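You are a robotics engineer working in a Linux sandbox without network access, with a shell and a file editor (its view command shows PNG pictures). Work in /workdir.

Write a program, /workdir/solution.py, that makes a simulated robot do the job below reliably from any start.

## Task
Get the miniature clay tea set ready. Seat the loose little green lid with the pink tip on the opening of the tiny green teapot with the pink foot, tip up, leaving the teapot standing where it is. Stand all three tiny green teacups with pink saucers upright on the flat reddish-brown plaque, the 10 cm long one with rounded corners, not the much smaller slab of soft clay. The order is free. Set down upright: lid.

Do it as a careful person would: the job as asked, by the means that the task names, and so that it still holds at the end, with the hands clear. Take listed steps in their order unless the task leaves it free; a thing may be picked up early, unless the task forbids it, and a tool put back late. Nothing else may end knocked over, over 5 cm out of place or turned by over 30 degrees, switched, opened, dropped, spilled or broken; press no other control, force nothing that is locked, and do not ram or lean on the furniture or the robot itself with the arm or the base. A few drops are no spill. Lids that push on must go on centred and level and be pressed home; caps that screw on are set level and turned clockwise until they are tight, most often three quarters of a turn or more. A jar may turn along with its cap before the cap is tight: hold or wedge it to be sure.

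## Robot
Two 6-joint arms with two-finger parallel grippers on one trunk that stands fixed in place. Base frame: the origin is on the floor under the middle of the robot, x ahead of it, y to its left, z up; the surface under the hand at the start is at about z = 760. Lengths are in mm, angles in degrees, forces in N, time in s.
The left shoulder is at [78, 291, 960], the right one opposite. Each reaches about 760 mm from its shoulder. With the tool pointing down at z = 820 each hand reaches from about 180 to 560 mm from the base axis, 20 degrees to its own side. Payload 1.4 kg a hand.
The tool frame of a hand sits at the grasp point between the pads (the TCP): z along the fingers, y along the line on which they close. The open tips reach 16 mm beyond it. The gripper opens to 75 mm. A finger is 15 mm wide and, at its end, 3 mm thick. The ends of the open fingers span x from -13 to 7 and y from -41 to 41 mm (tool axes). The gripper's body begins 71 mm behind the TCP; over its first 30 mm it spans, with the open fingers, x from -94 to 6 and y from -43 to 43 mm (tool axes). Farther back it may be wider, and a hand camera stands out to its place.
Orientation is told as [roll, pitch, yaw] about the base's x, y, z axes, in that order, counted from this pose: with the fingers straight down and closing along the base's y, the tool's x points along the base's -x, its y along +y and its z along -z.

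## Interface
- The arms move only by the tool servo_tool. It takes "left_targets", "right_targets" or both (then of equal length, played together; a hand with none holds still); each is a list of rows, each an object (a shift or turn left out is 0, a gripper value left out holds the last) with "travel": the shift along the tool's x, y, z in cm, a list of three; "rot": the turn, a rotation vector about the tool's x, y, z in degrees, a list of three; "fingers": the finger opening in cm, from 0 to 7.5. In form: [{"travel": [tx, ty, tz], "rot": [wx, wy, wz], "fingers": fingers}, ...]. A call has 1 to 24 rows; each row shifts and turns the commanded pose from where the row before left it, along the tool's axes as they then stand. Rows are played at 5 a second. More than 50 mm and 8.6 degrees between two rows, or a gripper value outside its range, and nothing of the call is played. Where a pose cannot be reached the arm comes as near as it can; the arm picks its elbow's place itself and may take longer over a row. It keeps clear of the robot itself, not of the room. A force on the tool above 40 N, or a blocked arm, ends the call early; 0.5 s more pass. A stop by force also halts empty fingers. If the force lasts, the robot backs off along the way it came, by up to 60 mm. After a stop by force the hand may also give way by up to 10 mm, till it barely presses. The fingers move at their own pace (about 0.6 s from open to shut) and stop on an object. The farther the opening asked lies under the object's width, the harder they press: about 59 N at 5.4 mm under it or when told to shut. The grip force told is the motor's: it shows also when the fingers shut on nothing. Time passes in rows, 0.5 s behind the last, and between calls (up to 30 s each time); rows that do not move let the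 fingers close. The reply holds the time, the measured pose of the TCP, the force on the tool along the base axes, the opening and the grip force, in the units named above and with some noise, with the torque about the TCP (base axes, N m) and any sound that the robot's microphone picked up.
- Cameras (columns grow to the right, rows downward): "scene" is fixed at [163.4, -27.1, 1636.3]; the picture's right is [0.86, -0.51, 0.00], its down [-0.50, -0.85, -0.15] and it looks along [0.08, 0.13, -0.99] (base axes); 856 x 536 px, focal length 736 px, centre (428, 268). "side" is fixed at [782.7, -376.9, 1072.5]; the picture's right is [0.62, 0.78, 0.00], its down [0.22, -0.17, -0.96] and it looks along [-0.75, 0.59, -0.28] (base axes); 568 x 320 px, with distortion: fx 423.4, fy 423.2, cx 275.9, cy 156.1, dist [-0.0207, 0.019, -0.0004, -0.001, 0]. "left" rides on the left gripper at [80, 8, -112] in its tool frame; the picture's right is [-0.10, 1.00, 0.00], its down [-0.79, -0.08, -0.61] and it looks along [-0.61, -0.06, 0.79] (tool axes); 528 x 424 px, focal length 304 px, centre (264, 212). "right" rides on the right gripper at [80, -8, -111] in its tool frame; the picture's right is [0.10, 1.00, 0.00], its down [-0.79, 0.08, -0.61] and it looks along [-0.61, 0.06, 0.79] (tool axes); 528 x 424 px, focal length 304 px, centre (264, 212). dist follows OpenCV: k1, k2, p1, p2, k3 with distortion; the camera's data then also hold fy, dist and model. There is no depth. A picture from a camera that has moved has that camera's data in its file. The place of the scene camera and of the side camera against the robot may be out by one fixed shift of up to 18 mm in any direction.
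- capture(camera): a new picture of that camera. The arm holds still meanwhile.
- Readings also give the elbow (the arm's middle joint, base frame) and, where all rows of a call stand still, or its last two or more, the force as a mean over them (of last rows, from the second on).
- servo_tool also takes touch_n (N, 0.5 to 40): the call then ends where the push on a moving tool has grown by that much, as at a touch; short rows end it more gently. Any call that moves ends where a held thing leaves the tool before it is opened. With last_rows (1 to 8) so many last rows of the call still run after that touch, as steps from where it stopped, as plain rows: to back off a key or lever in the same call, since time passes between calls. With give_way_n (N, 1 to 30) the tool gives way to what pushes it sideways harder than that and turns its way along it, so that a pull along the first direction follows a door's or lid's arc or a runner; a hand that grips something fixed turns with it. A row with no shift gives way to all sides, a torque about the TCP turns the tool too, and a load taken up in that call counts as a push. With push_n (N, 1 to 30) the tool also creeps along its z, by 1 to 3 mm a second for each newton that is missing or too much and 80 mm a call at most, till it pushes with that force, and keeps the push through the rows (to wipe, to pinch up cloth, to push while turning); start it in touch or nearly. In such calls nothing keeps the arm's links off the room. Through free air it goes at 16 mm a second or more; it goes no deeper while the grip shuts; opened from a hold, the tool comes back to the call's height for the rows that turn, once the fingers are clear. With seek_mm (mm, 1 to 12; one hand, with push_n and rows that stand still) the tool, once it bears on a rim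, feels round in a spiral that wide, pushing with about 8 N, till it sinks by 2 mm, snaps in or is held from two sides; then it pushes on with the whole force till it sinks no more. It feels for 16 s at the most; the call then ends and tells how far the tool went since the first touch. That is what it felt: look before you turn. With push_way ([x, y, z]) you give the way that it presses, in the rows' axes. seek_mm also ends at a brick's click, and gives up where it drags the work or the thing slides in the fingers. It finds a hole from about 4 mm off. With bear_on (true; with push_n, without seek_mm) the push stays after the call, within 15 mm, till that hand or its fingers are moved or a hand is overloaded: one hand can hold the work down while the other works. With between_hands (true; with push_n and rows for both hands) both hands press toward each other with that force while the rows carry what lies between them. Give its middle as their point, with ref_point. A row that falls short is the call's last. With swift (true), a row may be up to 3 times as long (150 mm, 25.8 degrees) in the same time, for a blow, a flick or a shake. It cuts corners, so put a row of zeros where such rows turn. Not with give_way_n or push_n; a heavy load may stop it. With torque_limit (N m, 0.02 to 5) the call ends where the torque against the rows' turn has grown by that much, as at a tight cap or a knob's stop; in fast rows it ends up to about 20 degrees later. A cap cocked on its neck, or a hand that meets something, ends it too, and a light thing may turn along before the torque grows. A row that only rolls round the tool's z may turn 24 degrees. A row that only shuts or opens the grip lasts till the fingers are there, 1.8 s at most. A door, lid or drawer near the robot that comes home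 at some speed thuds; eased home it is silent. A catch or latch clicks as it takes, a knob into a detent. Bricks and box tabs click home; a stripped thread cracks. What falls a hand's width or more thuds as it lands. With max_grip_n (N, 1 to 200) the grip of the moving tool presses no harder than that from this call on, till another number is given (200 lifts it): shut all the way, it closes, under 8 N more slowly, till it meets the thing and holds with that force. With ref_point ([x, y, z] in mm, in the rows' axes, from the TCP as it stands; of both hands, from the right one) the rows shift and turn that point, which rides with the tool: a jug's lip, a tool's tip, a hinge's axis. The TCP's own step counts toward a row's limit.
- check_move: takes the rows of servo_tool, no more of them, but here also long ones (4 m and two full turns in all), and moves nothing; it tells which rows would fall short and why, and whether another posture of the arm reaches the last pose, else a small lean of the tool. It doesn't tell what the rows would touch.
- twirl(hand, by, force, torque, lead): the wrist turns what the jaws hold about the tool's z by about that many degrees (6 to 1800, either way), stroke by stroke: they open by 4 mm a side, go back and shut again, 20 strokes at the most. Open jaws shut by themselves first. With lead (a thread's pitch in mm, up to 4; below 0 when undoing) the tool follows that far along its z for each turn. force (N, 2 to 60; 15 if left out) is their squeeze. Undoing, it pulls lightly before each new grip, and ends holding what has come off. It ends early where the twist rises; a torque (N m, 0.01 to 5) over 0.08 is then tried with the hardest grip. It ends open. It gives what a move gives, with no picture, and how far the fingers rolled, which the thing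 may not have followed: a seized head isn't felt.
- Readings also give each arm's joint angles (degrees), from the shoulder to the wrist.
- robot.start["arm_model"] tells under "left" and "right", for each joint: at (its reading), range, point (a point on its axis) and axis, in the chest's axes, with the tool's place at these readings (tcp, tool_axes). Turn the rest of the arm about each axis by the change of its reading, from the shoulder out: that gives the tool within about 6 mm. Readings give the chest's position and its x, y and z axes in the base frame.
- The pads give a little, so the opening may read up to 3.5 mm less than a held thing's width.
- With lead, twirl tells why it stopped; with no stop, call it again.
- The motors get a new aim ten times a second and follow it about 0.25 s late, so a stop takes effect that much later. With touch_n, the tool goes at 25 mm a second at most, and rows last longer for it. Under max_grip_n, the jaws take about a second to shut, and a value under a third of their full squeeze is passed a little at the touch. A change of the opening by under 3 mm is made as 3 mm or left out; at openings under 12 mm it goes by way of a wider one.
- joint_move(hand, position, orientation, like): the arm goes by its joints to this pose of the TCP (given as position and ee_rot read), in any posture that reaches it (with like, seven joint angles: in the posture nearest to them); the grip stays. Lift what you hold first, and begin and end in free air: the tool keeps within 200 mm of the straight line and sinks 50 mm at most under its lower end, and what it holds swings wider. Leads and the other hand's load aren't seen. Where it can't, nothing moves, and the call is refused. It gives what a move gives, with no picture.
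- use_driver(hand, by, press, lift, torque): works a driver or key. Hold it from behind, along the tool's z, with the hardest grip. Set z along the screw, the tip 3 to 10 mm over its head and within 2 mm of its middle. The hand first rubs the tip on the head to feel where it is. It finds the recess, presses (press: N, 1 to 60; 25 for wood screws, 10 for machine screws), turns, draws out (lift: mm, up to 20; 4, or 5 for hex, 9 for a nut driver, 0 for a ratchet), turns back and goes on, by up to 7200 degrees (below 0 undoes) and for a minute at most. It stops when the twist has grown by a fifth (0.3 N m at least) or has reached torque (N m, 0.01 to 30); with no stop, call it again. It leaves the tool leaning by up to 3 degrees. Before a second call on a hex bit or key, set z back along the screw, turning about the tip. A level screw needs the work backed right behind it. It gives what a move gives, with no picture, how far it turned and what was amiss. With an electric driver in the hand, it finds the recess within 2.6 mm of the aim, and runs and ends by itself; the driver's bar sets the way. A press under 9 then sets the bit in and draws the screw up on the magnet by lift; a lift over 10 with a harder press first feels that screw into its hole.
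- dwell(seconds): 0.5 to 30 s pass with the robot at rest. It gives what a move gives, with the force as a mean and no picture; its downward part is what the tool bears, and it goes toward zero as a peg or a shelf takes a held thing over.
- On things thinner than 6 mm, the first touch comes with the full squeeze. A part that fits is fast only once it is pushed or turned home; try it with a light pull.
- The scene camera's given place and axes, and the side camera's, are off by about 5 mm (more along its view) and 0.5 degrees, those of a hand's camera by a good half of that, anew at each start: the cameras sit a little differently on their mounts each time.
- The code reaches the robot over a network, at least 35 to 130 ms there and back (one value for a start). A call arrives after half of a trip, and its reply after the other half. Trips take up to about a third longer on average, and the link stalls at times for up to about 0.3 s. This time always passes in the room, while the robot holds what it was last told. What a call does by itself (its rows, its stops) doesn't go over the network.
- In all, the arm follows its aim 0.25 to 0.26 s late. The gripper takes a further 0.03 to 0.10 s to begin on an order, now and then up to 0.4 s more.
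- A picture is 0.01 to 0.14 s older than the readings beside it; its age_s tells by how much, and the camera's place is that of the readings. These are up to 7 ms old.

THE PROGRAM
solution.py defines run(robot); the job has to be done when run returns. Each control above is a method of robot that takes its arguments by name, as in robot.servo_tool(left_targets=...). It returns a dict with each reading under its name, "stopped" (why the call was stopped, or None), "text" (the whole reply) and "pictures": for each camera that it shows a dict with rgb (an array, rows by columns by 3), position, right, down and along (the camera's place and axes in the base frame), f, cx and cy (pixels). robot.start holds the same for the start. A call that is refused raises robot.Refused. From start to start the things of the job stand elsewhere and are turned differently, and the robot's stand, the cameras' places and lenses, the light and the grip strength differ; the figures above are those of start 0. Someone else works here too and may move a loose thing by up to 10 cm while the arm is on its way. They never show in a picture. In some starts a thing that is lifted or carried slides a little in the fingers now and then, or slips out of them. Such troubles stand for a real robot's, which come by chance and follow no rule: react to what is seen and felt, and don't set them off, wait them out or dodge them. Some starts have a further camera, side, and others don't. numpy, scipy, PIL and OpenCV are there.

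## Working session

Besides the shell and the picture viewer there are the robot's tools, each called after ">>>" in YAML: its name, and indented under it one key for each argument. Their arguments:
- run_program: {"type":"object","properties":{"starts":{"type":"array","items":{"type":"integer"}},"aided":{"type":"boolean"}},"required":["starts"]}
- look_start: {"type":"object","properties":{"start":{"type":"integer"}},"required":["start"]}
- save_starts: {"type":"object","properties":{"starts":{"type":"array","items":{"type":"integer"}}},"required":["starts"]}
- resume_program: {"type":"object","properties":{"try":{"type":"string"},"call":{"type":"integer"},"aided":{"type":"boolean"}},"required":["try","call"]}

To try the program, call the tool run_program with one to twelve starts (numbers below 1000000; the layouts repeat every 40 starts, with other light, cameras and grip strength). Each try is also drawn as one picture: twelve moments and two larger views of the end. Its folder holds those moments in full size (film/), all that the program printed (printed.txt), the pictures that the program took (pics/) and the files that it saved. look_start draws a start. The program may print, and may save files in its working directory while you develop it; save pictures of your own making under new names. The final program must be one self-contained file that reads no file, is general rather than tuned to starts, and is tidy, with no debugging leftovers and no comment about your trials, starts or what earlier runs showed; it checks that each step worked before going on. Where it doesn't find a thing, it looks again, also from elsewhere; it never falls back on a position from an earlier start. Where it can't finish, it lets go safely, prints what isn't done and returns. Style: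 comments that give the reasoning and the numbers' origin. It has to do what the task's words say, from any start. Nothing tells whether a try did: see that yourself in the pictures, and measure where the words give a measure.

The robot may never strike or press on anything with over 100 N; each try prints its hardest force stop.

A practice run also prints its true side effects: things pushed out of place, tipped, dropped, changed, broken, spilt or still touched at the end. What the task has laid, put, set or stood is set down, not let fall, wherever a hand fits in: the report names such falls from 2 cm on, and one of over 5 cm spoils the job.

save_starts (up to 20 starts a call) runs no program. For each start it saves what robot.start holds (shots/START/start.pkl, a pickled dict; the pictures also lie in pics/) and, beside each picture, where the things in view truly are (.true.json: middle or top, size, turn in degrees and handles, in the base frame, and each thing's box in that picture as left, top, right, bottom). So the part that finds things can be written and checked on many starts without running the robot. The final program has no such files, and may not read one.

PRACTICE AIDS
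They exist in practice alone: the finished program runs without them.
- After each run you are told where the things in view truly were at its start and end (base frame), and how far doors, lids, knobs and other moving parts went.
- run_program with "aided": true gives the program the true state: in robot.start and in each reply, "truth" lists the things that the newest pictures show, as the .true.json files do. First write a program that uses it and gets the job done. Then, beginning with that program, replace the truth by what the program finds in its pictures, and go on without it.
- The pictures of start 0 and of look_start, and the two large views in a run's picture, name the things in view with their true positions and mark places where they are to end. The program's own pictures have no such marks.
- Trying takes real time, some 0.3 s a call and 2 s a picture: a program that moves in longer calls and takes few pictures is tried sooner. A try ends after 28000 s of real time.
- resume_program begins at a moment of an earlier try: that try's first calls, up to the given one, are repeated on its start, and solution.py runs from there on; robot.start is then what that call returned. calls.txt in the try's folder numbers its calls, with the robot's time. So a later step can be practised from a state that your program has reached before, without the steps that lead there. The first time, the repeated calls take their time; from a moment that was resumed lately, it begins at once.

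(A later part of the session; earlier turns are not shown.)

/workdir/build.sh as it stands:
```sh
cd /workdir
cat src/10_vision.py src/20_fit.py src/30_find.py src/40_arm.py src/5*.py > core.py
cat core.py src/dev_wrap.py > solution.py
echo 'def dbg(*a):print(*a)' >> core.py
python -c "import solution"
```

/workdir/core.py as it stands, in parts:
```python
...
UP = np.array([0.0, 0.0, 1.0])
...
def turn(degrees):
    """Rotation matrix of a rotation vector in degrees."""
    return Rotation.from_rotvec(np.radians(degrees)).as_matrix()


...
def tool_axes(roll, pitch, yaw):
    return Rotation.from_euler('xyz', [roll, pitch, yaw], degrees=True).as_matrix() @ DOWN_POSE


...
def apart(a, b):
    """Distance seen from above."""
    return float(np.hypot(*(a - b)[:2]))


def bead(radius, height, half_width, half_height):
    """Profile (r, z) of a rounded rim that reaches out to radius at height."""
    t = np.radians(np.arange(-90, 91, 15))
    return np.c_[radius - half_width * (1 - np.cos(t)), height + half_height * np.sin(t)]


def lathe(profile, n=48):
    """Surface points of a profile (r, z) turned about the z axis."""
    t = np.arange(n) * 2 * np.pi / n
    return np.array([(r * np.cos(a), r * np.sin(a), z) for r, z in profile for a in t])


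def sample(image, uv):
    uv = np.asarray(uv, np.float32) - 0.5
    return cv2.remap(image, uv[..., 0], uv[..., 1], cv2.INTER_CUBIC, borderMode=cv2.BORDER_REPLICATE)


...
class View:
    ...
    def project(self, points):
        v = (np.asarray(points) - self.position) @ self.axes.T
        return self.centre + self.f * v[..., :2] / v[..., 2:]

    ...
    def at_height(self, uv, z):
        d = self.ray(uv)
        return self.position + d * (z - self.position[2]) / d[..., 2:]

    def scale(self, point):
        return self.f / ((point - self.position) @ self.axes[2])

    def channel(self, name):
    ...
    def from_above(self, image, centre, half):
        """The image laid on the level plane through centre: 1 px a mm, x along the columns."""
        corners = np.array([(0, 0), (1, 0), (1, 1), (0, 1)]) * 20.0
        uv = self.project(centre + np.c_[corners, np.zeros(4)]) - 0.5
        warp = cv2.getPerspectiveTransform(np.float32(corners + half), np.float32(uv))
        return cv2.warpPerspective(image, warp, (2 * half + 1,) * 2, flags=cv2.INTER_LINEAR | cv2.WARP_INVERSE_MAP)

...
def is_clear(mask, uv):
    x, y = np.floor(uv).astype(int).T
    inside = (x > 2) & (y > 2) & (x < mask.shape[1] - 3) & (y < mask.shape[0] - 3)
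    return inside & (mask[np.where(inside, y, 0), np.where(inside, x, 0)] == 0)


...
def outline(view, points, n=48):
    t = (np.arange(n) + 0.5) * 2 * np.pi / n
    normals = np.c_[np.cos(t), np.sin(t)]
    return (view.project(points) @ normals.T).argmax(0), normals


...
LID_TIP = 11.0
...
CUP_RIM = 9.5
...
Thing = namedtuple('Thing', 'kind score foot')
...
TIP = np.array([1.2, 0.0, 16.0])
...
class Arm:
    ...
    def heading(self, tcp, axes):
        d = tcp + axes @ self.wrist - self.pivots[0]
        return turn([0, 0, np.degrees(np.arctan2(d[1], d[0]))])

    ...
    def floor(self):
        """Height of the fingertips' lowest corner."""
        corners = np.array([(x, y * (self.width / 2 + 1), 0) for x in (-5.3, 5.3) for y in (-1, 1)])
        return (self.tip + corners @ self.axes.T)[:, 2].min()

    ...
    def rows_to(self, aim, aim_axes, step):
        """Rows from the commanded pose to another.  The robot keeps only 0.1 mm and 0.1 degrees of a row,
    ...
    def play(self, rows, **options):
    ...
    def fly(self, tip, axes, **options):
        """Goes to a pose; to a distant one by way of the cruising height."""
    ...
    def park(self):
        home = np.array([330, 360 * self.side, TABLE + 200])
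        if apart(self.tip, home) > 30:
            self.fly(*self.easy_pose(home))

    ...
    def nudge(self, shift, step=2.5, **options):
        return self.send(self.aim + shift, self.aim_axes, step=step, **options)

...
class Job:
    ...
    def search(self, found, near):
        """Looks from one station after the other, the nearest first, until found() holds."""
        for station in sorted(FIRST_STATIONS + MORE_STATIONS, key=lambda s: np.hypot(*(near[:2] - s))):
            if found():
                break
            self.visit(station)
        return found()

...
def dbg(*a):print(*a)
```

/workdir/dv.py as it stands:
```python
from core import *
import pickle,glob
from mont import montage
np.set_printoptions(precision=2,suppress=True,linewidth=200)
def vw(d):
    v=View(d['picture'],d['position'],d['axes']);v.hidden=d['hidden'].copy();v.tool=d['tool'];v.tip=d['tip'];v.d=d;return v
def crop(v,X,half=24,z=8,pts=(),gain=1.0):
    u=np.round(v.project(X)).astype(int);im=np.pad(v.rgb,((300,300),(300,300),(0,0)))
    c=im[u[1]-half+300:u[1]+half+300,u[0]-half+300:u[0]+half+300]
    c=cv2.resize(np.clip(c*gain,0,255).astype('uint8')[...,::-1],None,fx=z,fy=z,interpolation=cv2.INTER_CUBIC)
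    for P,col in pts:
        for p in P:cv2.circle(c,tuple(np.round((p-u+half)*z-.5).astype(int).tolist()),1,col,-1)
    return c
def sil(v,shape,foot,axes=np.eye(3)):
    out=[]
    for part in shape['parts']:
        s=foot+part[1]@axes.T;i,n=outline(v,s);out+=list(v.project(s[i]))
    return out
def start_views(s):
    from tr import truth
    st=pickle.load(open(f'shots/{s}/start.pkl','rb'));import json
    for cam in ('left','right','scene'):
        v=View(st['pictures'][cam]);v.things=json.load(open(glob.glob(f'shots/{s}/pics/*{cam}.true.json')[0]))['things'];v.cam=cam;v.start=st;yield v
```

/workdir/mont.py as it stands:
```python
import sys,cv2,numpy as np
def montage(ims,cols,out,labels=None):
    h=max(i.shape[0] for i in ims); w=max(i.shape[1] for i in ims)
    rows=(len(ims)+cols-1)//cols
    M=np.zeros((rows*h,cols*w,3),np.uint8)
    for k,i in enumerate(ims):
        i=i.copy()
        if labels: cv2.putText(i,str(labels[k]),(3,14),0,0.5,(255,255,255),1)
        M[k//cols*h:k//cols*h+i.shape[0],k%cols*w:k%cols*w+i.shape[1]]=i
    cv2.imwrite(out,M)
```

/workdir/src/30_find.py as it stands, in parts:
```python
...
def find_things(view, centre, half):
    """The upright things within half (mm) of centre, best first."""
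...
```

>>> run_program:
  starts: [48,49,58,53,59,56]
  aided: true

```text
start 48: the program ran to its end; ended at 178 s after 150 calls; force stops 0; side effects: teacup tipped; picture: runs/027_start48/film.png
truly, at the start (base frame, mm): clay teapot lid middle [289.0, 317.0, 766.0], turned -19.0 degrees; clay teapot middle [386.0, 246.0, 771.0], turned 2.0 degrees; clay teacup with pressed-on saucer middle [399.0, -79.0, 770.0], turned -145.0 degrees; clay base plaque top [280.0, 100.0, 766.0], turned -90.0 degrees; clay teacup with pressed-on saucer middle [415.0, -36.0, 769.0], turned -128.0 degrees; clay teacup with pressed-on saucer middle [438.0, 3.0, 769.0], turned 171.0 degrees; clay base plaque middle [280.0, 100.0, 763.0], turned -90.0 degrees; small wooden tray middle [415.0, -35.0, 764.0], turned -90.0 degrees; orange clay figurine middle [412.0, 117.0, 779.0], turned -90.0 degrees; clay plate middle [407.0, -168.0, 769.0], turned -90.0 degrees; clay ox middle [440.0, 123.0, 787.0], turned -90.0 degrees; clay cooking stove middle [443.0, -162.0, 774.0], turned -82.0 degrees; clay plate middle [407.0, -202.0, 769.0], turned -90.0 degrees; clay watermelon middle [484.0, 102.0, 804.0], turned -90.0 degrees; clay watermelon half middle [480.0, 114.0, 800.0], turned -90.0 degrees; clay watermelon half middle [483.0, 124.0, 800.0], turned -90.0 degrees
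truly, at the end (base frame, mm): clay teapot lid middle [280.0, 332.0, 765.0], turned 82.0 degrees; clay teapot middle [386.0, 246.0, 771.0], turned 2.0 degrees; clay teacup with pressed-on saucer middle [421.0, -59.0, 770.0], turned -145.0 degrees; clay base plaque top [280.0, 100.0, 766.0], turned -90.0 degrees; clay teacup with pressed-on saucer middle [223.0, -33.0, 765.0], turned -107.0 degrees; clay teacup with pressed-on saucer middle [276.0, 111.0, 771.0], turned 144.0 degrees; small wooden tray middle [414.0, -36.0, 764.0], turned -90.0 degrees; clay plate middle [407.0, -168.0, 769.0], turned -90.0 degrees; clay cooking stove middle [443.0, -162.0, 774.0], turned -82.0 degrees; clay plate middle [407.0, -202.0, 769.0], turned -90.0 degrees; clay griddle middle [447.0, -210.0, 770.0], turned -110.0 degrees; clay water well middle [507.0, -167.0, 793.0], turned -80.0 degrees; display board middle [465.0, -240.0, 764.0], turned -90.0 degrees; clay water pitcher middle [453.0, -252.0, 776.0], turned -90.0 degrees; clay tree middle [513.0, -228.0, 803.0], turned -60.0 degrees; clay watermelon middle [484.0, 102.0, 804.0], turned -90.0 degrees
truly, parts that move: banding wheel plate turns from 0 (shut) to 360 (open) degrees: -0 at the start, -0 to -0 on the way, -0 at the end
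38 pictures; the cup is no longer there

start 49: the program ran to its end; ended at 215 s after 173 calls; force stops 0; side effects: teacup tipped; picture: runs/027_start49/film.png
truly, at the start (base frame, mm): clay teapot lid middle [289.0, 124.0, 766.0], turned -97.0 degrees; clay teapot middle [469.0, 253.0, 771.0], turned -148.0 degrees; clay teacup with pressed-on saucer middle [431.0, -121.0, 770.0], turned 41.0 degrees; clay base plaque top [280.0, 50.0, 766.0], turned -90.0 degrees; clay teacup with pressed-on saucer middle [415.0, -86.0, 769.0], turned -128.0 degrees; clay teacup with pressed-on saucer middle [408.0, -41.0, 769.0], turned -161.0 degrees; small wooden tray middle [415.0, -85.0, 764.0], turned -90.0 degrees; clay plate middle [407.0, -218.0, 769.0], turned -90.0 degrees; orange clay figurine middle [412.0, 67.0, 779.0], turned -90.0 degrees; clay ox middle [439.0, 74.0, 787.0], turned -90.0 degrees; clay cooking stove middle [443.0, -212.0, 774.0], turned -82.0 degrees; clay base plaque middle [280.0, 50.0, 763.0], turned -90.0 degrees; clay watermelon half middle [483.0, 74.0, 800.0], turned -90.0 degrees; clay plate middle [407.0, -252.0, 769.0], turned -90.0 degrees; clay watermelon half middle [480.0, 64.0, 800.0], turned -90.0 degrees; clay watermelon middle [484.0, 53.0, 804.0], turned -90.0 degrees
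truly, at the end (base frame, mm): clay teapot lid middle [274.0, 139.0, 765.0], turned -166.0 degrees; clay teapot middle [469.0, 253.0, 771.0], turned -148.0 degrees; clay teacup with pressed-on saucer middle [275.0, -54.0, 766.0], turned 69.0 degrees; clay base plaque top [280.0, 50.0, 766.0], turned -90.0 degrees; clay teacup with pressed-on saucer middle [296.0, 75.0, 771.0], turned -128.0 degrees; clay teacup with pressed-on saucer middle [288.0, -106.0, 766.0], turned 16.0 degrees; small wooden tray middle [415.0, -87.0, 764.0], turned -91.0 degrees; clay plate middle [407.0, -218.0, 769.0], turned -90.0 degrees; clay base plaque middle [280.0, 50.0, 763.0], turned -90.0 degrees; clay plate middle [407.0, -252.0, 769.0], turned -90.0 degrees; clay cooking stove middle [443.0, -212.0, 774.0], turned -82.0 degrees; clay griddle middle [447.0, -260.0, 770.0], turned -110.0 degrees; clay flatbread middle [409.0, -290.0, 769.0], turned -90.0 degrees; orange clay figurine middle [412.0, 67.0, 779.0], turned -90.0 degrees; clay ox middle [439.0, 74.0, 787.0], turned -90.0 degrees; clay water well middle [507.0, -217.0, 793.0], turned -80.0 degrees
41 pictures;

start 58: the program ran to its end; ended at 262 s after 208 calls; force stops 0; side effects: teacup tipped; teacup tipped; teacup tipped; picture: runs/027_start58/film.png
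truly, at the start (base frame, mm): clay teapot lid middle [370.0, 210.0, 766.0], turned 33.0 degrees; clay teapot middle [481.0, 157.0, 771.0], turned 10.0 degrees; clay teacup with pressed-on saucer middle [448.0, -125.0, 770.0], turned 91.0 degrees; clay base plaque top [330.0, 50.0, 766.0], turned -90.0 degrees; clay teacup with pressed-on saucer middle [465.0, -86.0, 769.0], turned -128.0 degrees; clay teacup with pressed-on saucer middle [449.0, -44.0, 769.0], turned -157.0 degrees; clay base plaque middle [330.0, 50.0, 763.0], turned -90.0 degrees; clay plate middle [457.0, -218.0, 769.0], turned -90.0 degrees; small wooden tray middle [465.0, -85.0, 764.0], turned -90.0 degrees; orange clay figurine middle [462.0, 67.0, 779.0], turned -90.0 degrees; clay plate middle [457.0, -252.0, 769.0], turned -90.0 degrees; clay cooking stove middle [493.0, -212.0, 774.0], turned -82.0 degrees; clay ox middle [489.0, 73.0, 787.0], turned -90.0 degrees; clay flatbread middle [459.0, -290.0, 769.0], turned -90.0 degrees; clay griddle middle [497.0, -260.0, 770.0], turned -110.0 degrees; clay watermelon half middle [533.0, 74.0, 800.0], turned -90.0 degrees
truly, at the end (base frame, mm): clay teapot lid middle [375.0, 229.0, 765.0], turned -110.0 degrees; clay teapot middle [481.0, 157.0, 771.0], turned 10.0 degrees; clay teacup with pressed-on saucer middle [356.0, 45.0, 772.0], turned 81.0 degrees; clay base plaque top [330.0, 50.0, 766.0], turned -90.0 degrees; clay teacup with pressed-on saucer middle [329.0, -33.0, 766.0], turned 61.0 degrees; clay teacup with pressed-on saucer middle [321.0, -120.0, 767.0], turned 82.0 degrees; small wooden tray middle [466.0, -86.0, 764.0], turned -90.0 degrees; clay plate middle [457.0, -218.0, 769.0], turned -90.0 degrees; clay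 base plaque middle [330.0, 50.0, 763.0], turned -90.0 degrees; clay plate middle [457.0, -252.0, 769.0], turned -90.0 degrees; clay cooking stove middle [493.0, -212.0, 774.0], turned -82.0 degrees; clay flatbread middle [459.0, -290.0, 769.0], turned -90.0 degrees; clay griddle middle [497.0, -260.0, 770.0], turned -110.0 degrees; orange clay figurine middle [462.0, 67.0, 779.0], turned -90.0 degrees; clay lemon middle [459.0, -326.0, 773.0], turned -90.0 degrees; clay water well middle [557.0, -217.0, 793.0], turned -80.0 degrees
52 pictures;

start 53: the program ran to its end; ended at 259 s after 203 calls; force stops 0; side effects: teacup tipped; teacup tipped; picture: runs/027_start53/film.png
truly, at the start (base frame, mm): clay teapot lid middle [402.0, 251.0, 766.0], turned -139.0 degrees; clay teapot middle [483.0, 247.0, 771.0], turned -86.0 degrees; clay teacup with pressed-on saucer middle [533.0, -69.0, 770.0], turned 7.0 degrees; clay base plaque top [380.0, 100.0, 766.0], turned -90.0 degrees; clay teacup with pressed-on saucer middle [515.0, -36.0, 769.0], turned -128.0 degrees; clay teacup with pressed-on saucer middle [525.0, 5.0, 769.0], turned -119.0 degrees; clay base plaque middle [380.0, 100.0, 763.0], turned -90.0 degrees; orange clay figurine middle [512.0, 117.0, 779.0], turned -90.0 degrees; clay ox middle [540.0, 123.0, 787.0], turned -90.0 degrees; clay watermelon half middle [583.0, 124.0, 800.0], turned -90.0 degrees; clay watermelon half middle [580.0, 114.0, 800.0], turned -90.0 degrees; clay watermelon middle [584.0, 102.0, 804.0], turned -90.0 degrees; clay strawberry middle [598.0, 121.0, 801.0], turned -90.0 degrees; clay fruit cart middle [596.0, 111.0, 780.0], turned -90.0 degrees; clay orange middle [609.0, 122.0, 803.0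], turned -90.0 degrees; small wooden tray middle [515.0, -35.0, 764.0], turned -90.0 degrees
truly, at the end (base frame, mm): clay teapot lid middle [343.0, 271.0, 765.0], turned -99.0 degrees; clay teapot middle [483.0, 247.0, 771.0], turned -86.0 degrees; clay teacup with pressed-on saucer middle [387.0, 112.0, 772.0], turned 6.0 degrees; clay base plaque top [380.0, 100.0, 766.0], turned -90.0 degrees; clay teacup with pressed-on saucer middle [388.0, 29.0, 766.0], turned 7.0 degrees; clay teacup with pressed-on saucer middle [376.0, -79.0, 766.0], turned -45.0 degrees; small wooden tray middle [516.0, -35.0, 764.0], turned -90.0 degrees; clay plate middle [507.0, -168.0, 769.0], turned -90.0 degrees; clay plate middle [507.0, -202.0, 769.0], turned -90.0 degrees; clay cooking stove middle [543.0, -162.0, 774.0], turned -82.0 degrees; clay base plaque middle [380.0, 100.0, 763.0], turned -90.0 degrees; clay flatbread middle [509.0, -240.0, 769.0], turned -90.0 degrees; clay griddle middle [547.0, -210.0, 770.0], turned -110.0 degrees; clay lemon middle [509.0, -276.0, 773.0], turned -90.0 degrees; clay water pitcher middle [553.0, -252.0, 776.0], turned -90.0 degrees; clay water well middle [607.0, -167.0, 793.0], turned -80.0 degrees
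49 pictures;

start 59: the program ran to its end; ended at 52 s after 48 calls; force stops 0; side effects: none; picture: runs/027_start59/film.png
truly, at the start (base frame, mm): clay teapot lid middle [225.0, 222.0, 766.0], turned 145.0 degrees; clay teapot middle [384.0, 306.0, 771.0], turned -138.0 degrees; clay teacup with pressed-on saucer middle [430.0, -79.0, 770.0], turned -154.0 degrees; clay base plaque top [280.0, 100.0, 766.0], turned -90.0 degrees; clay teacup with pressed-on saucer middle [415.0, -36.0, 769.0], turned -128.0 degrees; clay teacup with pressed-on saucer middle [391.0, 9.0, 769.0], turned 154.0 degrees; orange clay figurine middle [412.0, 117.0, 779.0], turned -90.0 degrees; clay base plaque middle [280.0, 100.0, 763.0], turned -90.0 degrees; clay ox middle [440.0, 123.0, 787.0], turned -90.0 degrees; small wooden tray middle [415.0, -35.0, 764.0], turned -90.0 degrees; clay watermelon half middle [483.0, 124.0, 800.0], turned -90.0 degrees; clay plate middle [407.0, -168.0, 769.0], turned -90.0 degrees; clay watermelon half middle [480.0, 114.0, 800.0], turned -90.0 degrees; clay watermelon middle [484.0, 102.0, 804.0], turned -90.0 degrees; clay strawberry middle [498.0, 121.0, 801.0], turned -90.0 degrees; blue clay figurine middle [535.0, 284.0, 782.0], turned -90.0 degrees
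truly, at the end (base frame, mm): clay teapot lid middle [244.0, 240.0, 765.0], turned 92.0 degrees; clay teapot middle [384.0, 306.0, 771.0], turned -138.0 degrees; clay teacup with pressed-on saucer middle [430.0, -79.0, 770.0], turned -154.0 degrees; clay base plaque top [280.0, 100.0, 766.0], turned -90.0 degrees; clay teacup with pressed-on saucer middle [415.0, -36.0, 769.0], turned -128.0 degrees; clay teacup with pressed-on saucer middle [391.0, 9.0, 769.0], turned 154.0 degrees; clay base plaque middle [280.0, 100.0, 763.0], turned -90.0 degrees; clay plum middle [409.0, -310.0, 773.0], turned -40.0 degrees; clay lemon middle [409.0, -276.0, 773.0], turned -90.0 degrees; clay pail middle [451.0, -322.0, 777.0], turned -90.0 degrees; orange clay figurine middle [412.0, 117.0, 779.0], turned -90.0 degrees; clay cooking pot middle [449.0, -286.0, 774.0], turned -90.0 degrees; clay flatbread middle [409.0, -240.0, 769.0], turned -90.0 degrees; banding wheel plate middle [240.0, -530.0, 814.0], turned to -0.0 degrees (shut 0.0, open 360.0); clay water pitcher middle [453.0, -252.0, 776.0], turned -90.0 degrees; clay ox middle [440.0, 123.0, 787.0], turned -90.0 degrees
truly, parts that move: banding wheel plate turns from 0 (shut) to 360 (open) degrees: -0 at the start, -0 to -0 on the way, -0 at the end
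 call last):
  File "solution.py", line 1128, in run
    _run(Spy(robot))
    ~~~~^^^^^^^^^^^^
  File "solution.py", line 1162, in _run
    drop('teapot lid', lid.foot + 39 * UP, pick, 0)
    ~~~~^^^^^^^^^^^^^^^^^^^^^^^^^^^^^^^^^^^^^^^^^^^
  File "solution.py", line 1146, in drop
    arm.play(rows + [{}, {}]); job.load = None
    ~~~~~~~~^^^^^^^^^^^^^^^^^
  File "solution.py", line 559, in play
    raise Setback(reply['stopped'] or 'the arm fell short')
<run_path>.Setback: stopped in row 4 (left hand): the arm was blocked (arm near the robot's body); the commanded pose is now the measured one

16 pictures;

start 56: the program ran to its end; ended at 230 s after 184 calls; force stops 0; side effects: teacup tipped; teacup tipped; picture: runs/027_start56/film.png
truly, at the start (base frame, mm): clay teapot lid middle [338.0, 139.0, 766.0], turned 33.0 degrees; clay teapot middle [523.0, 219.0, 771.0], turned 67.0 degrees; clay teacup with pressed-on saucer middle [512.0, -118.0, 770.0], turned -70.0 degrees; clay base plaque top [380.0, 50.0, 766.0], turned -90.0 degrees; clay teacup with pressed-on saucer middle [515.0, -86.0, 769.0], turned -128.0 degrees; clay teacup with pressed-on saucer middle [494.0, -46.0, 769.0], turned -20.0 degrees; clay plate middle [507.0, -218.0, 769.0], turned -90.0 degrees; clay plate middle [507.0, -252.0, 769.0], turned -90.0 degrees; clay base plaque middle [380.0, 50.0, 763.0], turned -90.0 degrees; clay cooking stove middle [543.0, -212.0, 774.0], turned -82.0 degrees; small wooden tray middle [515.0, -85.0, 764.0], turned -90.0 degrees; orange clay figurine middle [512.0, 67.0, 779.0], turned -90.0 degrees; clay flatbread middle [509.0, -290.0, 769.0], turned -90.0 degrees; clay ox middle [539.0, 73.0, 787.0], turned -90.0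 degrees; clay griddle middle [547.0, -260.0, 770.0], turned -110.0 degrees; clay lemon middle [509.0, -326.0, 773.0], turned -90.0 degrees
truly, at the end (base frame, mm): clay teapot lid middle [305.0, 162.0, 765.0], turned 120.0 degrees; clay teapot middle [523.0, 219.0, 771.0], turned 67.0 degrees; clay teacup with pressed-on saucer middle [512.0, -118.0, 770.0], turned -70.0 degrees; clay base plaque top [380.0, 50.0, 766.0], turned -90.0 degrees; clay teacup with pressed-on saucer middle [426.0, -10.0, 766.0], turned -72.0 degrees; clay teacup with pressed-on saucer middle [375.0, -150.0, 765.0], turned 4.0 degrees; clay plate middle [507.0, -218.0, 769.0], turned -90.0 degrees; small wooden tray middle [514.0, -86.0, 764.0], turned -90.0 degrees; clay plate middle [507.0, -252.0, 769.0], turned -90.0 degrees; clay cooking stove middle [543.0, -212.0, 774.0], turned -82.0 degrees; clay flatbread middle [509.0, -290.0, 769.0], turned -90.0 degrees; clay griddle middle [547.0, -260.0, 770.0], turned -110.0 degrees; clay base plaque middle [380.0, 50.0, 763.0], turned -90.0 degrees; clay water pitcher middle [553.0, -302.0, 776.0], turned -90.0 degrees; display board middle [565.0, -290.0, 764.0], turned -90.0 degrees; clay water well middle [607.0, -217.0, 793.0], turned -80.0 degrees
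47 pictures; the cup is no longer there
```

```bash
cd /workdir && grep -h DROPPED runs/027*/dbg.txt | cut -c1-90; cat > an44.py <<'E'
from dv import *
import re,json
D=[]
for d in sorted(glob.glob('runs/027*')):
    L=pickle.load(open(d+'/log.pkl','rb'))
    for l in open(d+'/dbg.txt'):
        if 'DROPPED' in l:
            i=int(l.split()[0]); m=re.search(r'\] (\d+) (\[.*\])',l); tilt=int(m[1]); c=np.array(json.loads(m[2])); kind='lid' if 'lid' in l else 'cup'
            if tilt<10: continue
            for j in range(i-1,min(len(L),i+6)):
                if j>i and L[j]['tag']!='drop': break
                t=min([t for t in L[j]['truth'] if 'tea' in t['name']],key=lambda t:np.linalg.norm(np.array(t['centre'])-c))
                if apart(np.array(t['centre']),c)<15: D.append(dict(L[j],kind=kind,c=np.array(t['centre']),tilt=t['tilt'],id=f'{d[-2:]}.{j}',ev=f'{d[-2:]}.{i}'))
pickle.dump(D,open('fallen.pkl','wb'));print(len(D))
ims=[];lab=[]
for ev in dict.fromkeys(d['ev'] for d in D):
    for d in [d for d in D if d['ev']==ev][1:5]:
        v=vw(d);ims.append(cv2.resize(crop(v,d['c'],int(v.scale(d['c'])*19),4,gain=1.2),(130,130),interpolation=cv2.INTER_AREA));lab.append(f"{d['id']} {d['tilt']}")
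montage(ims,12,'v/a.png',lab)
E
python an44.py
```

```text
 18    65 DROPPED teapot lid [-11.14  10.03 -34.  ] 125 [280.0, 332.0, 765.0]
 28   126 DROPPED teacup [-46.39 -30.02 -31.  ] 0 [223.0, -33.0, 765.0]
 33   164 DROPPED teacup [  3.8    8.62 -25.  ] 180 [276.0, 111.0, 771.0]
 17    59 DROPPED teapot lid [-16.24  15.88 -34.  ] 115 [274.0, 139.0, 765.0]
 25   113 DROPPED teacup [  5.71  -5.76 -30.  ] 0 [275.0, -54.0, 766.0]
 31   160 DROPPED teacup [ 13.31  25.75 -25.  ] 0 [296.0, 75.0, 771.0]
 37   204 DROPPED teacup [ 26.6   13.51 -30.  ] 106 [288.0, -106.0, 766.0]
 17    64 DROPPED teapot lid [-59.89  18.27 -34.  ] 115 [343.0, 271.0, 765.0]
 28   133 DROPPED teacup [ 25.79  25.71 -30.  ] 103 [388.0, 29.0, 766.0]
 38   197 DROPPED teacup [  3.4    6.76 -24.  ] 0 [387.0, 112.0, 772.0]
 44   244 DROPPED teacup [ 14.   -16.25 -30.  ] 106 [376.0, -79.0, 766.0]
 17    61 DROPPED teapot lid [-31.9  23.7 -34. ] 115 [305.0, 162.0, 765.0]
 28   134 DROPPED teacup [ 53.69  36.59 -30.  ] 105 [426.0, -10.0, 766.0]
 42   215 DROPPED teacup [  8.6  -29.76 -31.  ] 180 [375.0, -150.0, 765.0]
 17    60 DROPPED teapot lid [  3.77  16.45 -34.  ] 115 [375.0, 229.0, 765.0]
 28   124 DROPPED teacup [  7.7   12.27 -30.  ] 105 [329.0, -33.0, 766.0]
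 40   201 DROPPED teacup [ 28.04  -5.02 -24.  ] 180 [356.0, 45.0, 772.0]
 48   248 DROPPED teacup [  3.87   0.07 -29.  ] 107 [321.0, -120.0, 767.0]
70
```

View /workdir/v/a.png

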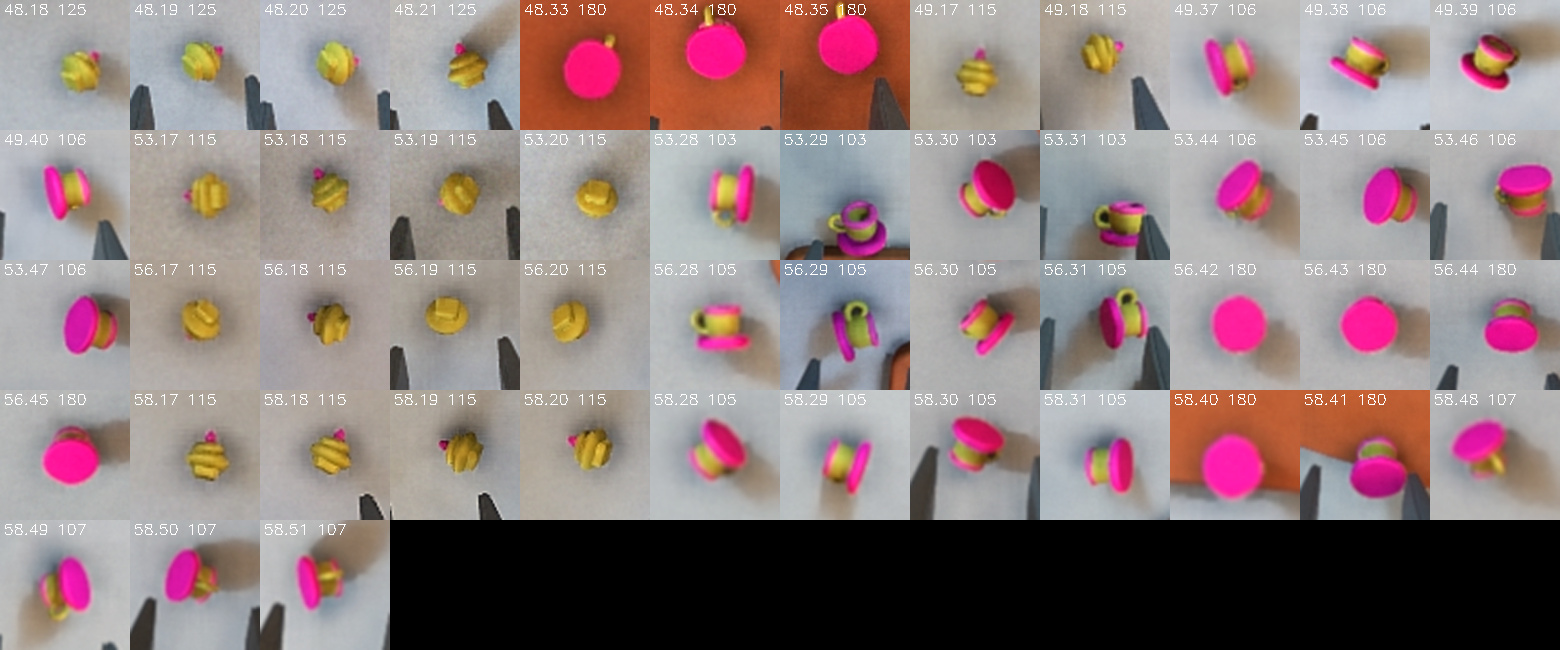

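```bash
cd /workdir && cat > src/35_fallen.py <<'E'


OLIVE, PINK = (1, 0), (0, 1)
Body = namedtuple('Body', 'discs weights tilts width')
BODIES = {
    'lid': Body([(colour, lathe(profile, 20) - 4.6 * UP) for colour, profile in (
        (OLIVE, [(3.4, 0), (3.4, 3)]), (OLIVE, bead(5.85, 4.6, 2.8, 2.05)), (OLIVE, bead(4.45, 7.9, 2.5, 1.65)),
        (PINK, bead(1.6, LID_TIP, 1.6, 1.8)))], (1, 4), (0, 27, 54, 85, 118, 150), 11.7),
    'cup': Body([(colour, lathe(profile, 20) - 1.4 * UP) for colour, profile in (
        (PINK, bead(7.75, 1.4, 1.4, 1.4)), (OLIVE, [(4.8, 2.8), (4.8, 8.6)]), (PINK, bead(5.5, CUP_RIM, 1.1, 1.1)),
        (OLIVE, [(3.25, CUP_RIM + 0.6)]))], (1, 1), (0, 35, 70, 105, 140, 180), 15.5),
}


def tipped(axis):
    """The shortest turn that takes an upright thing's axis there."""
    return turn([0, 0, np.degrees(np.arctan2(axis[1], axis[0]))]) @ turn([0, np.degrees(np.arccos(axis[2])), 0])


def resting_height(body, axis):
    return -min((points @ tipped(axis)[2]).min() for _, points in body.discs)


def attitudes(body, step):
    return [turn([0, 0, azimuth]) @ turn([0, tilt, 0]) @ UP for tilt in body.tilts for azimuth in range(0, 360 if tilt % 180 else 1, step)]


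def match(view, body, centre, axes, reach):
    """Draws a body, with each of these axes, over the picture within reach (mm) of centre.
    Returns for each how well it agrees (1 at best), and where its centre shows."""
    scale, uv = view.scale(centre) / 3, view.project(centre)
    half, more = 48, int(3 * reach)
    grid = uv + scale * np.stack(np.mgrid[-half - more:half + more + 1, -half - more:half + more + 1][::-1], -1)
    clear = is_clear(view.hidden, grid.reshape(-1, 2)).reshape(grid.shape[:2] + (1,))
    seen = np.dstack([sample(view.channel('is olive'), grid) / 0.3, sample(view.channel('is pink'), grid) / 0.3]).clip(0, 1)
    gain = np.float32((2 * seen - 1) * clear * body.weights)
    total = (np.maximum(gain, 0)).sum()
    scores, places = [], []
    for axis in axes:
        image = np.zeros((2 * half + 1, 2 * half + 1, 2), np.float32)
        for colour, points in body.discs[::1 if axis @ (view.position - centre) > 0 else -1]:
            corners = (view.project(centre + points @ tipped(axis).T) - uv) / scale + half
            cv2.fillConvexPoly(image, cv2.convexHull(np.int32(corners * 8)), colour, shift=3)
        _, score, _, place = cv2.minMaxLoc(cv2.matchTemplate(gain, image, cv2.TM_CCORR))
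        scores.append(score / max(total, (image * body.weights).sum()))
        places.append(uv + scale * (np.array(place) - more))
    return np.array(scores), places
E
sed -i 's#src/30_find.py#src/30_find.py src/35_fallen.py#' build.sh; sh build.sh
cat > an45.py <<'E'
from dv import *
import time
D=pickle.load(open('fallen.pkl','rb'));ims=[];lab=[]
ang=lambda a:(int(round(np.degrees(np.arccos(a[2])))),int(round(np.degrees(np.arctan2(a[1],a[0]))))%360)
for ev in dict.fromkeys(d['ev'] for d in D):
    E=[d for d in D if d['ev']==ev][1:];b=BODIES[E[0]['kind']];A=attitudes(b,10);S=[];C=[];t0=time.time()
    for d in E:
        v=vw(d);c=d['c'].copy()
        s,p=match(v,b,c,attitudes(b,45),14);c=v.at_height(p[s.argmax()],c[2])
        s,p=match(v,b,c,A,3);S.append(s);C.append((v,c,p))
    S=np.array(S);k=S.sum(0).argmax()
    print(ev,E[0]['kind'],E[0]['tilt'],'all',ang(A[k]),S[:,k].round(2),[ang(A[s.argmax()]) for s in S],'up',[(t.kind,round(t.score,2)) for v,c,p in C[:1] for t in find_things(v,np.r_[c[:2],760],20)],round((time.time()-t0)/len(E),2))
    for v,c,p in C[:3]:
        c=v.at_height(p[k],c[2]);pts=[]
        for col,P in b.discs:
            s=c+P@tipped(A[k]).T;pts.append((v.project(s[outline(v,s)[0]]),(255,255,255) if col[0] else (0,0,0)))
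        ims.append(cv2.resize(crop(v,c,int(v.scale(c)*13),6,pts,gain=1.2),(130,130),interpolation=cv2.INTER_AREA));lab.append(ev)
montage(ims,12,'v/a.png',lab)
E
python an45.py
```

```text
48.18 lid 125 all (118, 120) [0.78 0.8  0.76 0.7 ] [(118, 120), (118, 120), (150, 120), (118, 120)] up [] 0.37
48.33 cup 180 all (140, 330) [0.84 0.86 0.82] [(140, 10), (140, 320), (140, 320)] up [] 0.3
49.17 lid 115 all (118, 160) [0.74 0.69] [(118, 160), (118, 160)] up [] 0.37
49.37 cup 106 all (105, 110) [0.59 0.57 0.48 0.69] [(105, 110), (105, 110), (105, 110), (105, 110)] up [] 0.29
53.17 lid 115 all (118, 270) [0.7  0.78 0.77 0.87 0.77] [(118, 270), (118, 270), (150, 30), (118, 270), (118, 270)] up [] 0.36
53.28 cup 103 all (105, 280) [0.69 0.5  0.8  0.43] [(105, 280), (105, 280), (105, 280), (105, 270)] up [] 0.29
53.44 cup 106 all (105, 50) [0.56 0.68 0.6  0.65 0.67] [(105, 50), (105, 40), (105, 50), (105, 40), (105, 60)] up [] 0.29
56.17 lid 115 all (118, 320) [0.69 0.64 0.87 0.76 0.79] [(150, 100), (118, 320), (118, 330), (150, 210), (150, 90)] up [] 0.37
56.28 cup 105 all (105, 190) [0.53 0.58 0.5  0.71] [(105, 190), (105, 180), (105, 190), (105, 190)] up [] 0.3
56.42 cup 180 all (140, 0) [0.81 0.82 0.66 0.84 0.85] [(140, 0), (140, 350), (180, 0), (140, 330), (140, 40)] up [] 0.31
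58.17 lid 115 all (118, 160) [0.76 0.77 0.74 0.73 0.78] [(118, 160), (118, 160), (118, 160), (118, 160), (118, 170)] up [] 0.37
58.28 cup 105 all (105, 330) [0.72 0.7  0.72 0.83] [(105, 330), (105, 330), (105, 330), (105, 330)] up [] 0.3
58.40 cup 180 all (140, 30) [0.71 0.7 ] [(140, 0), (140, 40)] up [] 0.29
58.48 cup 107 all (105, 30) [0.57 0.65 0.58 0.47] [(140, 10), (105, 30), (105, 20), (105, 20)] up [] 0.31
```

View /workdir/v/a.png

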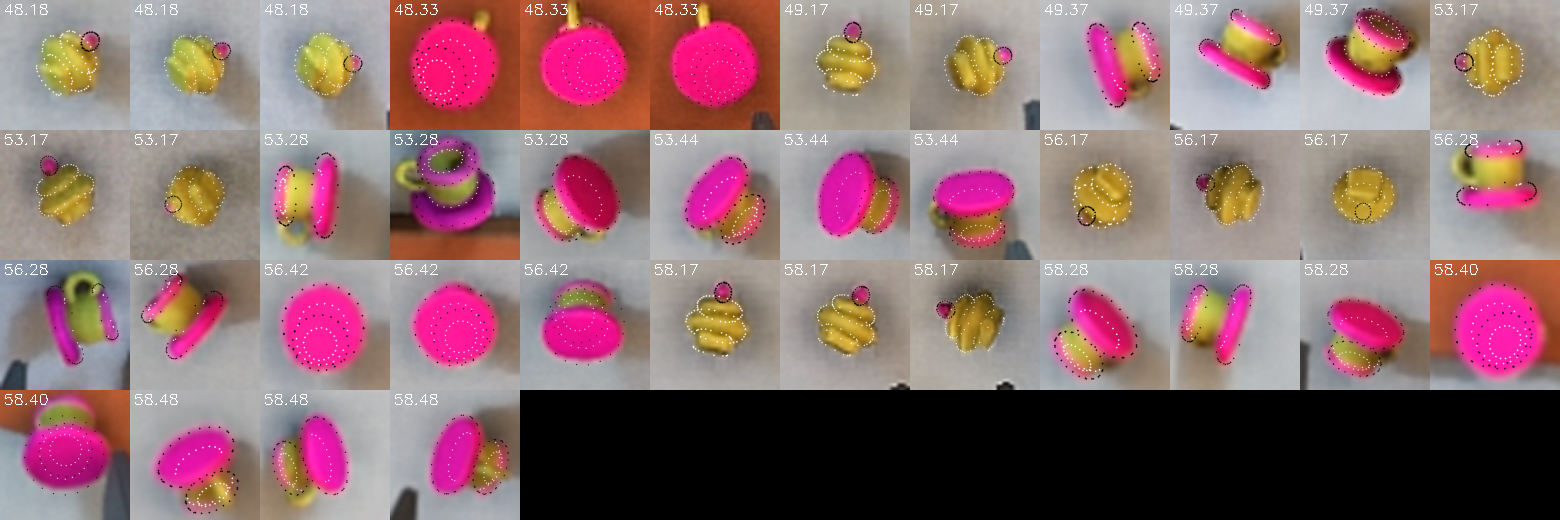

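```bash
cd /workdir && python - <<'E'
p='src/35_fallen.py';s=open(p).read()
s=s.replace("(0, 27, 54, 85, 118, 150)","(0, 54, 118)").replace("(0, 35, 70, 105, 140, 180)","(0, 105, 180)")
a=s.index('def match(')
s=s[:a]+'''def match(view, body, foot, axes, reach):
    """Draws a body, with each of these axes, over the picture within reach (mm) of a point on its floor.
    Returns for each axis how well it agrees (1 at best), and the point on the floor under its widest disc."""
    scale, uv = view.scale(foot + 6 * UP) / 3, view.project(foot + 6 * UP)
    half, more = 48, int(3 * reach)
    grid = uv + scale * np.stack(np.mgrid[-half - more:half + more + 1, -half - more:half + more + 1][::-1], -1)
    clear = is_clear(view.hidden, grid.reshape(-1, 2)).reshape(grid.shape[:2] + (1,))
    seen = np.dstack([sample(view.channel(name), grid) / 0.3 for name in ('is olive', 'is pink')]).clip(0, 1)
    gain = np.float32((2 * seen - 1) * clear * body.weights)
    scores, feet = [], []
    for axis in axes:
        height = resting_height(body, axis)
        centre = view.at_height(uv, foot[2] + height)
        image = np.zeros((2 * half + 1, 2 * half + 1, 2), np.float32)
        for colour, points in body.discs[::1 if axis @ (view.position - centre) > 0 else -1]:
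            corners = (view.project(centre + points @ tipped(axis).T) - uv) / scale + half
            cv2.fillConvexPoly(image, cv2.convexHull(np.int32(corners * 8)), colour, shift=3)
        _, score, _, (x, y) = cv2.minMaxLoc(cv2.matchTemplate(gain, image, cv2.TM_CCORR))
        there = np.maximum(gain[y:y + len(image), x:x + len(image)], 0).sum()
        scores.append(score / max(there, (image * body.weights).sum()))
        feet.append(view.at_height(uv + scale * (np.array([x, y]) - more), foot[2] + height) - height * UP)
    return np.array(scores), feet


def find_fallen(view, kind, centre, half):
    """The things of that kind within half (mm) of centre that lie on their side or top."""
    body, found = BODIES[kind], []
    axes = attitudes(body, 30)
    colour = view.from_above(view.channel('is olive') + view.channel('is pink'), centre + 6 * UP, half)
    _, _, stats, middles = cv2.connectedComponentsWithStats(np.uint8(colour > 0.17))
    for area, middle in zip(stats[:, cv2.CC_STAT_AREA], middles):
        if 0.4 < area / body.width ** 2 < 1.8:
            scores, feet = match(view, body, centre + np.r_[middle - half, 0], axes, 8)
            if scores.argmax() and scores.max() > 0.3:
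                found.append(Thing('fallen ' + kind, scores.max(), feet[scores.argmax()]))
    return found
'''
open(p,'w').write(s)
E
sh build.sh
cat > an46.py <<'E'
from dv import *
import time,collections
D=pickle.load(open('fallen.pkl','rb'))
ang=lambda a:(int(round(np.degrees(np.arccos(a[2])))),int(round(np.degrees(np.arctan2(a[1],a[0]))))%360)
for ev in dict.fromkeys(d['ev'] for d in D):
    E=[d for d in D if d['ev']==ev];b=BODIES[E[0]['kind']];A=attitudes(b,10);S=[];F=[]
    for d in E:
        v=vw(d);c=np.r_[d['c'][:2],760.]
        f=[t for t in find_fallen(v,d['kind'],c,100) if apart(t.foot,c)<25];F.append(round(f[0].score,2) if f else 0)
        if f:S.append(match(v,b,f[0].foot,A,5)[0])
    if S:print(ev,E[0]['kind'],E[0]['tilt'],np.array(F),ang(A[np.sum(S,0).argmax()]))
fp=collections.defaultdict(list);n=0;t0=time.time()
for f in sorted(glob.glob('runs/026*/log.pkl')):
    for d in pickle.load(open(f,'rb')):
        if d['tag'] in('observe','visit'):
            v=vw(d);c=v.at_height(v.centre-(0,60),760);n+=1
            for k in('lid','cup'):
                for t in find_fallen(v,k,c,220):
                    T=[x for x in d['truth'] if 'centre' in x];x=min(T,key=lambda x:apart(np.array(x['centre']),t.foot))
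                    fp[k,x['name'] if apart(np.array(x['centre']),t.foot)<25 else '?',d['tag']].append(t.score)
print(n,(time.time()-t0)/n)
for k,s in sorted(fp.items()):print(k,len(s),np.round(np.percentile(s,[50,100]),2))
E
python an46.py
```

```text
48.18 lid 125 [0.77 0.77 0.79 0.75 0.69] (118, 120)
48.33 cup 180 [0.83 0.84 0.77 0.8 ] (180, 0)
49.17 lid 115 [0.68 0.66 0.61] (118, 160)
49.37 cup 106 [0.53 0.54 0.51 0.4  0.63] (105, 110)
53.17 lid 115 [0.   0.7  0.76 0.78 0.86 0.76] (118, 270)
53.28 cup 103 [0.6  0.68 0.   0.77 0.44] (105, 280)
53.44 cup 106 [0.48 0.51 0.64 0.57 0.6  0.68] (105, 50)
56.17 lid 115 [0.69 0.68 0.62 0.87 0.79 0.8 ] (118, 320)
56.28 cup 105 [0.44 0.5  0.69 0.4  0.7 ] (105, 190)
56.42 cup 180 [0.83 0.84 0.86 0.8  0.81 0.83] (180, 0)
58.17 lid 115 [0.7  0.68 0.69 0.66 0.66 0.7 ] (118, 160)
58.28 cup 105 [0.7  0.72 0.69 0.73 0.82] (105, 330)
58.40 cup 180 [0.68 0.69 0.68] (180, 0)
58.48 cup 107 [0.57 0.56 0.66 0.57 0.47] (105, 30)
183 0.6126708958318324
('cup', '?', 'observe') 34 [0.37 0.73]
('cup', '?', 'visit') 18 [0.37 0.49]
('cup', 'clay doll', 'visit') 1 [0.34 0.34]
('cup', 'clay ox', 'visit') 2 [0.33 0.34]
('cup', 'clay plate', 'observe') 23 [0.59 0.8 ]
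('cup', 'clay plate', 'visit') 21 [0.61 0.79]
('cup', 'clay teacup with pressed-on saucer', 'observe') 176 [0.61 0.77]
('cup', 'clay teacup with pressed-on saucer', 'visit') 85 [0.57 0.82]
('cup', 'clay teapot', 'observe') 6 [0.33 0.36]
('cup', 'clay teapot', 'visit') 8 [0.35 0.49]
('cup', 'clay teapot lid', 'observe') 10 [0.34 0.43]
('cup', 'small wooden tray', 'observe') 7 [0.61 0.68]
('cup', 'small wooden tray', 'visit') 6 [0.6 0.7]
('lid', '?', 'observe') 77 [0.44 0.93]
('lid', '?', 'visit') 40 [0.43 0.69]
('lid', 'blue clay figurine', 'observe') 12 [0.35 0.43]
('lid', 'blue clay figurine', 'visit') 1 [0.33 0.33]
('lid', 'clay apple', 'visit') 1 [0.36 0.36]
('lid', 'clay doll', 'observe') 2 [0.4 0.4]
('lid', 'clay lemon', 'visit') 9 [0.64 0.78]
('lid', 'clay plate', 'observe') 4 [0.61 0.71]
('lid', 'clay plum', 'visit') 1 [0.71 0.71]
('lid', 'clay teapot lid', 'observe') 2 [0.54 0.55]
('lid', 'clay teapot lid', 'visit') 7 [0.56 0.59]
('lid', 'clay water well', 'observe') 12 [0.49 0.54]
('lid', 'clay water well', 'visit') 7 [0.48 0.52]
('lid', 'clay watermelon', 'visit') 3 [0.36 0.37]
('lid', 'orange clay figurine', 'observe') 65 [0.49 0.68]
('lid', 'orange clay figurine', 'visit') 13 [0.34 0.53]
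('lid', 'pea of soft clay', 'visit') 1 [0.87 0.87]
```

```bash
cd /workdir && python - <<'E'
import glob,re,numpy as np
for f in sorted(glob.glob('runs/026*/dbg.txt')):
    S=[np.array([float(x) for x in re.search(r'slide \[(.*?)\]',l)[1].split()]) for l in open(f) if 'slide' in l]
    print(f[5:16],np.round([np.hypot(*s) for s in S],1),[l.split()[-1] for l in open(f) if 'slide' in l][-1])
E
grep -E "stroke|lip|press" runs/026_start70/dbg.txt | head -30 | cut -c1-100; grep -E "stroke|lip" runs/026_start44/dbg.txt | cut -c1-100
```

```text
026_start44 [0.2 0.3 0.2 0.2 0.2 0.2 0.2 0.3] 10.70
026_start48 [0.  0.1 0.1 0.1 0. ] 10.40
026_start49 [0.1 0.1 0.1 0.1 0.1] 10.60
026_start51 [0.1 0.2 0.1 0.1] 10.80
026_start52 [0.2 0.2 0.2 0.2 0.2] 10.80
026_start53 [0. 0. 0. 0.] 10.60
026_start56 [0.3 0.3 0.3 0.3] 10.60
026_start58 [0.  0.  0.  0.1] 10.70
026_start59 [0.3 0.3 0.2 0.3] 10.90
026_start70 [0.  0.3 0.1 0.2 0.1 0.2 0.2 0.2 0.1 0.2 0.  0.1 0.1 0.1] 10.70
 14    42 press 4 3.70 9.51
 20    72 press 0 -1.97 1.69
 21    72 lip -0.31
 21    72 stroke 0 [0.57 2.13] [0.49 2.27 0.  ] 0.44 [584.86 297.17 761.01]
 21    78 press 1 -1.97 4.66
 22    78 stroke 1 [0. 0.] [1.29 0.06 1.05] 2.54 [584.77 297.08 761.01]
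 22    82 press 0 -1.97 5.62
 23    82 stroke 2 [0. 0.] [ 1.44 -0.97  3.39] 4.46 [584.65 297.47 761.01]
 23    87 press 0 -1.97 3.96
 24    87 stroke 3 [0. 0.] [ 0.74 -0.6   1.93] 2.70 [584.76 297.35 761.01]
 24    91 press 0 -1.97 3.91
 25    91 stroke 4 [-0.1  0. ] [-0.12 -0.68  1.86] 2.75 [584.63 297.65 761.01]
 25    98 press 2 -1.97 5.68
 26    98 stroke 5 [0.  0.2] [-0.06  0.13  0.5 ] 3.90 [585.13 297.5  761.01]
 26   103 press 1 -1.97 4.41
 27   103 stroke 6 [0.4 0.3] [-0.42 -0.09  0.47] 4.79 [584.37 297.83 761.01]
 27   109 press 2 -1.97 7.50
 28   109 stroke 7 [0.4 0.4] [ 2.3  -0.03  2.68] 5.32 [584.79 297.69 761.01]
 28   115 press 2 -1.97 7.76
 29   115 stroke 8 [0.4 0.4] [1.61 2.15 2.64] 5.48 [584.71 297.15 761.01]
 29   120 press 0 -1.97 4.02
 30   120 stroke 9 [0.4 0.4] [-1.54  1.15  2.01] 2.66 [585.1  297.27 761.01]
 30   128 press 5 -1.97 9.52
 31   128 stroke 10 [0.4 0.4] [ 3.01 -0.05 -0.13] 6.77 [584.4  297.72 761.01]
 31   138 press 6 -1.97 8.45
 32   138 stroke 11 [0.4 0.4] [ 1.05 -0.22 -2.37] 7.14 [584.71 297.69 761.01]
 37   167 press 4 8.08 12.68
 41   200 press 2 2.74 8.94
 44   221 press 4 6.15 12.91
 48   252 press 3 5.85 10.94
 20    70 stroke 0 [-2.13 -0.57] [-0.06  0.09 -2.19] 8.54 [566.68 159.02 763.28]
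 21    75 lip 0.14
 21    75 stroke 1 [-2.13 -0.57] [ 2.14 -0.71  0.  ] 6.36 [562.79 159.07 763.42]
 22    79 stroke 2 [ 0.2 -0.4] [ 1.58 -1.18  0.96] 7.22 [562.66 159.25 763.42]
 23    84 stroke 3 [ 0.2 -0.4] [ 0.06 -0.94 -0.1 ] 6.09 [562.83 159.09 763.42]
 24    90 stroke 4 [0.5 0. ] [ 1.74 -1.09 -0.01] 7.65 [562.59 159.45 763.42]
 25    95 stroke 5 [0.5 0. ] [ 0.03 -0.05 -1.51] 6.33 [562.11 159.37 763.42]
```

```bash
cd /workdir && cat > src/dev_stroke.py <<'E'


def _run(robot):
    rng = np.random.default_rng(1)
    job = Job(robot); job.arms[1].park(); arm = job.arms[0]
    for tip, lean, yaw in (([584, 297, 830], 16, -7), ([563, 159, 830], -4, 105), ([480, 240, 830], 4, 0), ([300, 250, 830], 4, -20)):
        tip = np.array(tip, float); tip[2] = 812 if tip[0] > 500 else 800
        arm.fly(tip + 24 * UP, tool_axes(0, -lean, yaw), fingers=10)
        base, axes = arm.aim - 24 * UP, arm.aim_axes
        out = []
        for radial in (0, -9, 9, -16):
            E = []
            for k in range(9):
                H = arm.heading(arm.tcp, arm.read_axes)
                end = base + np.r_[rng.normal(size=2) * 1.2, rng.normal() * 0.5]
                top = end + 24 * UP
                rows = arm.rows_to(np.r_[arm.aim[:2], top[2]], arm.aim_axes, 40)
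                for point, pace in ((top + H @ [radial, 7, 0], 8), (top, 2.5), (end, 2.5)):
                    rows += arm.rows_to(point, axes, pace)
                arm.play(rows)
                E.append(H.T @ (arm.tcp + arm.read_axes @ TIP - arm.aim - arm.aim_axes @ TIP))
                arm.nudge(np.r_[rng.normal(size=2) * 2, -2])
            out.append('%d: %s %s' % (radial, np.mean(E, 0).round(1), np.std(E, 0).round(2)))
        print(tip[:2], *out, sep=' | ')
E
cat core.py src/dev_wrap.py src/dev_stroke.py > solution.py
```

```text
(no output)
```

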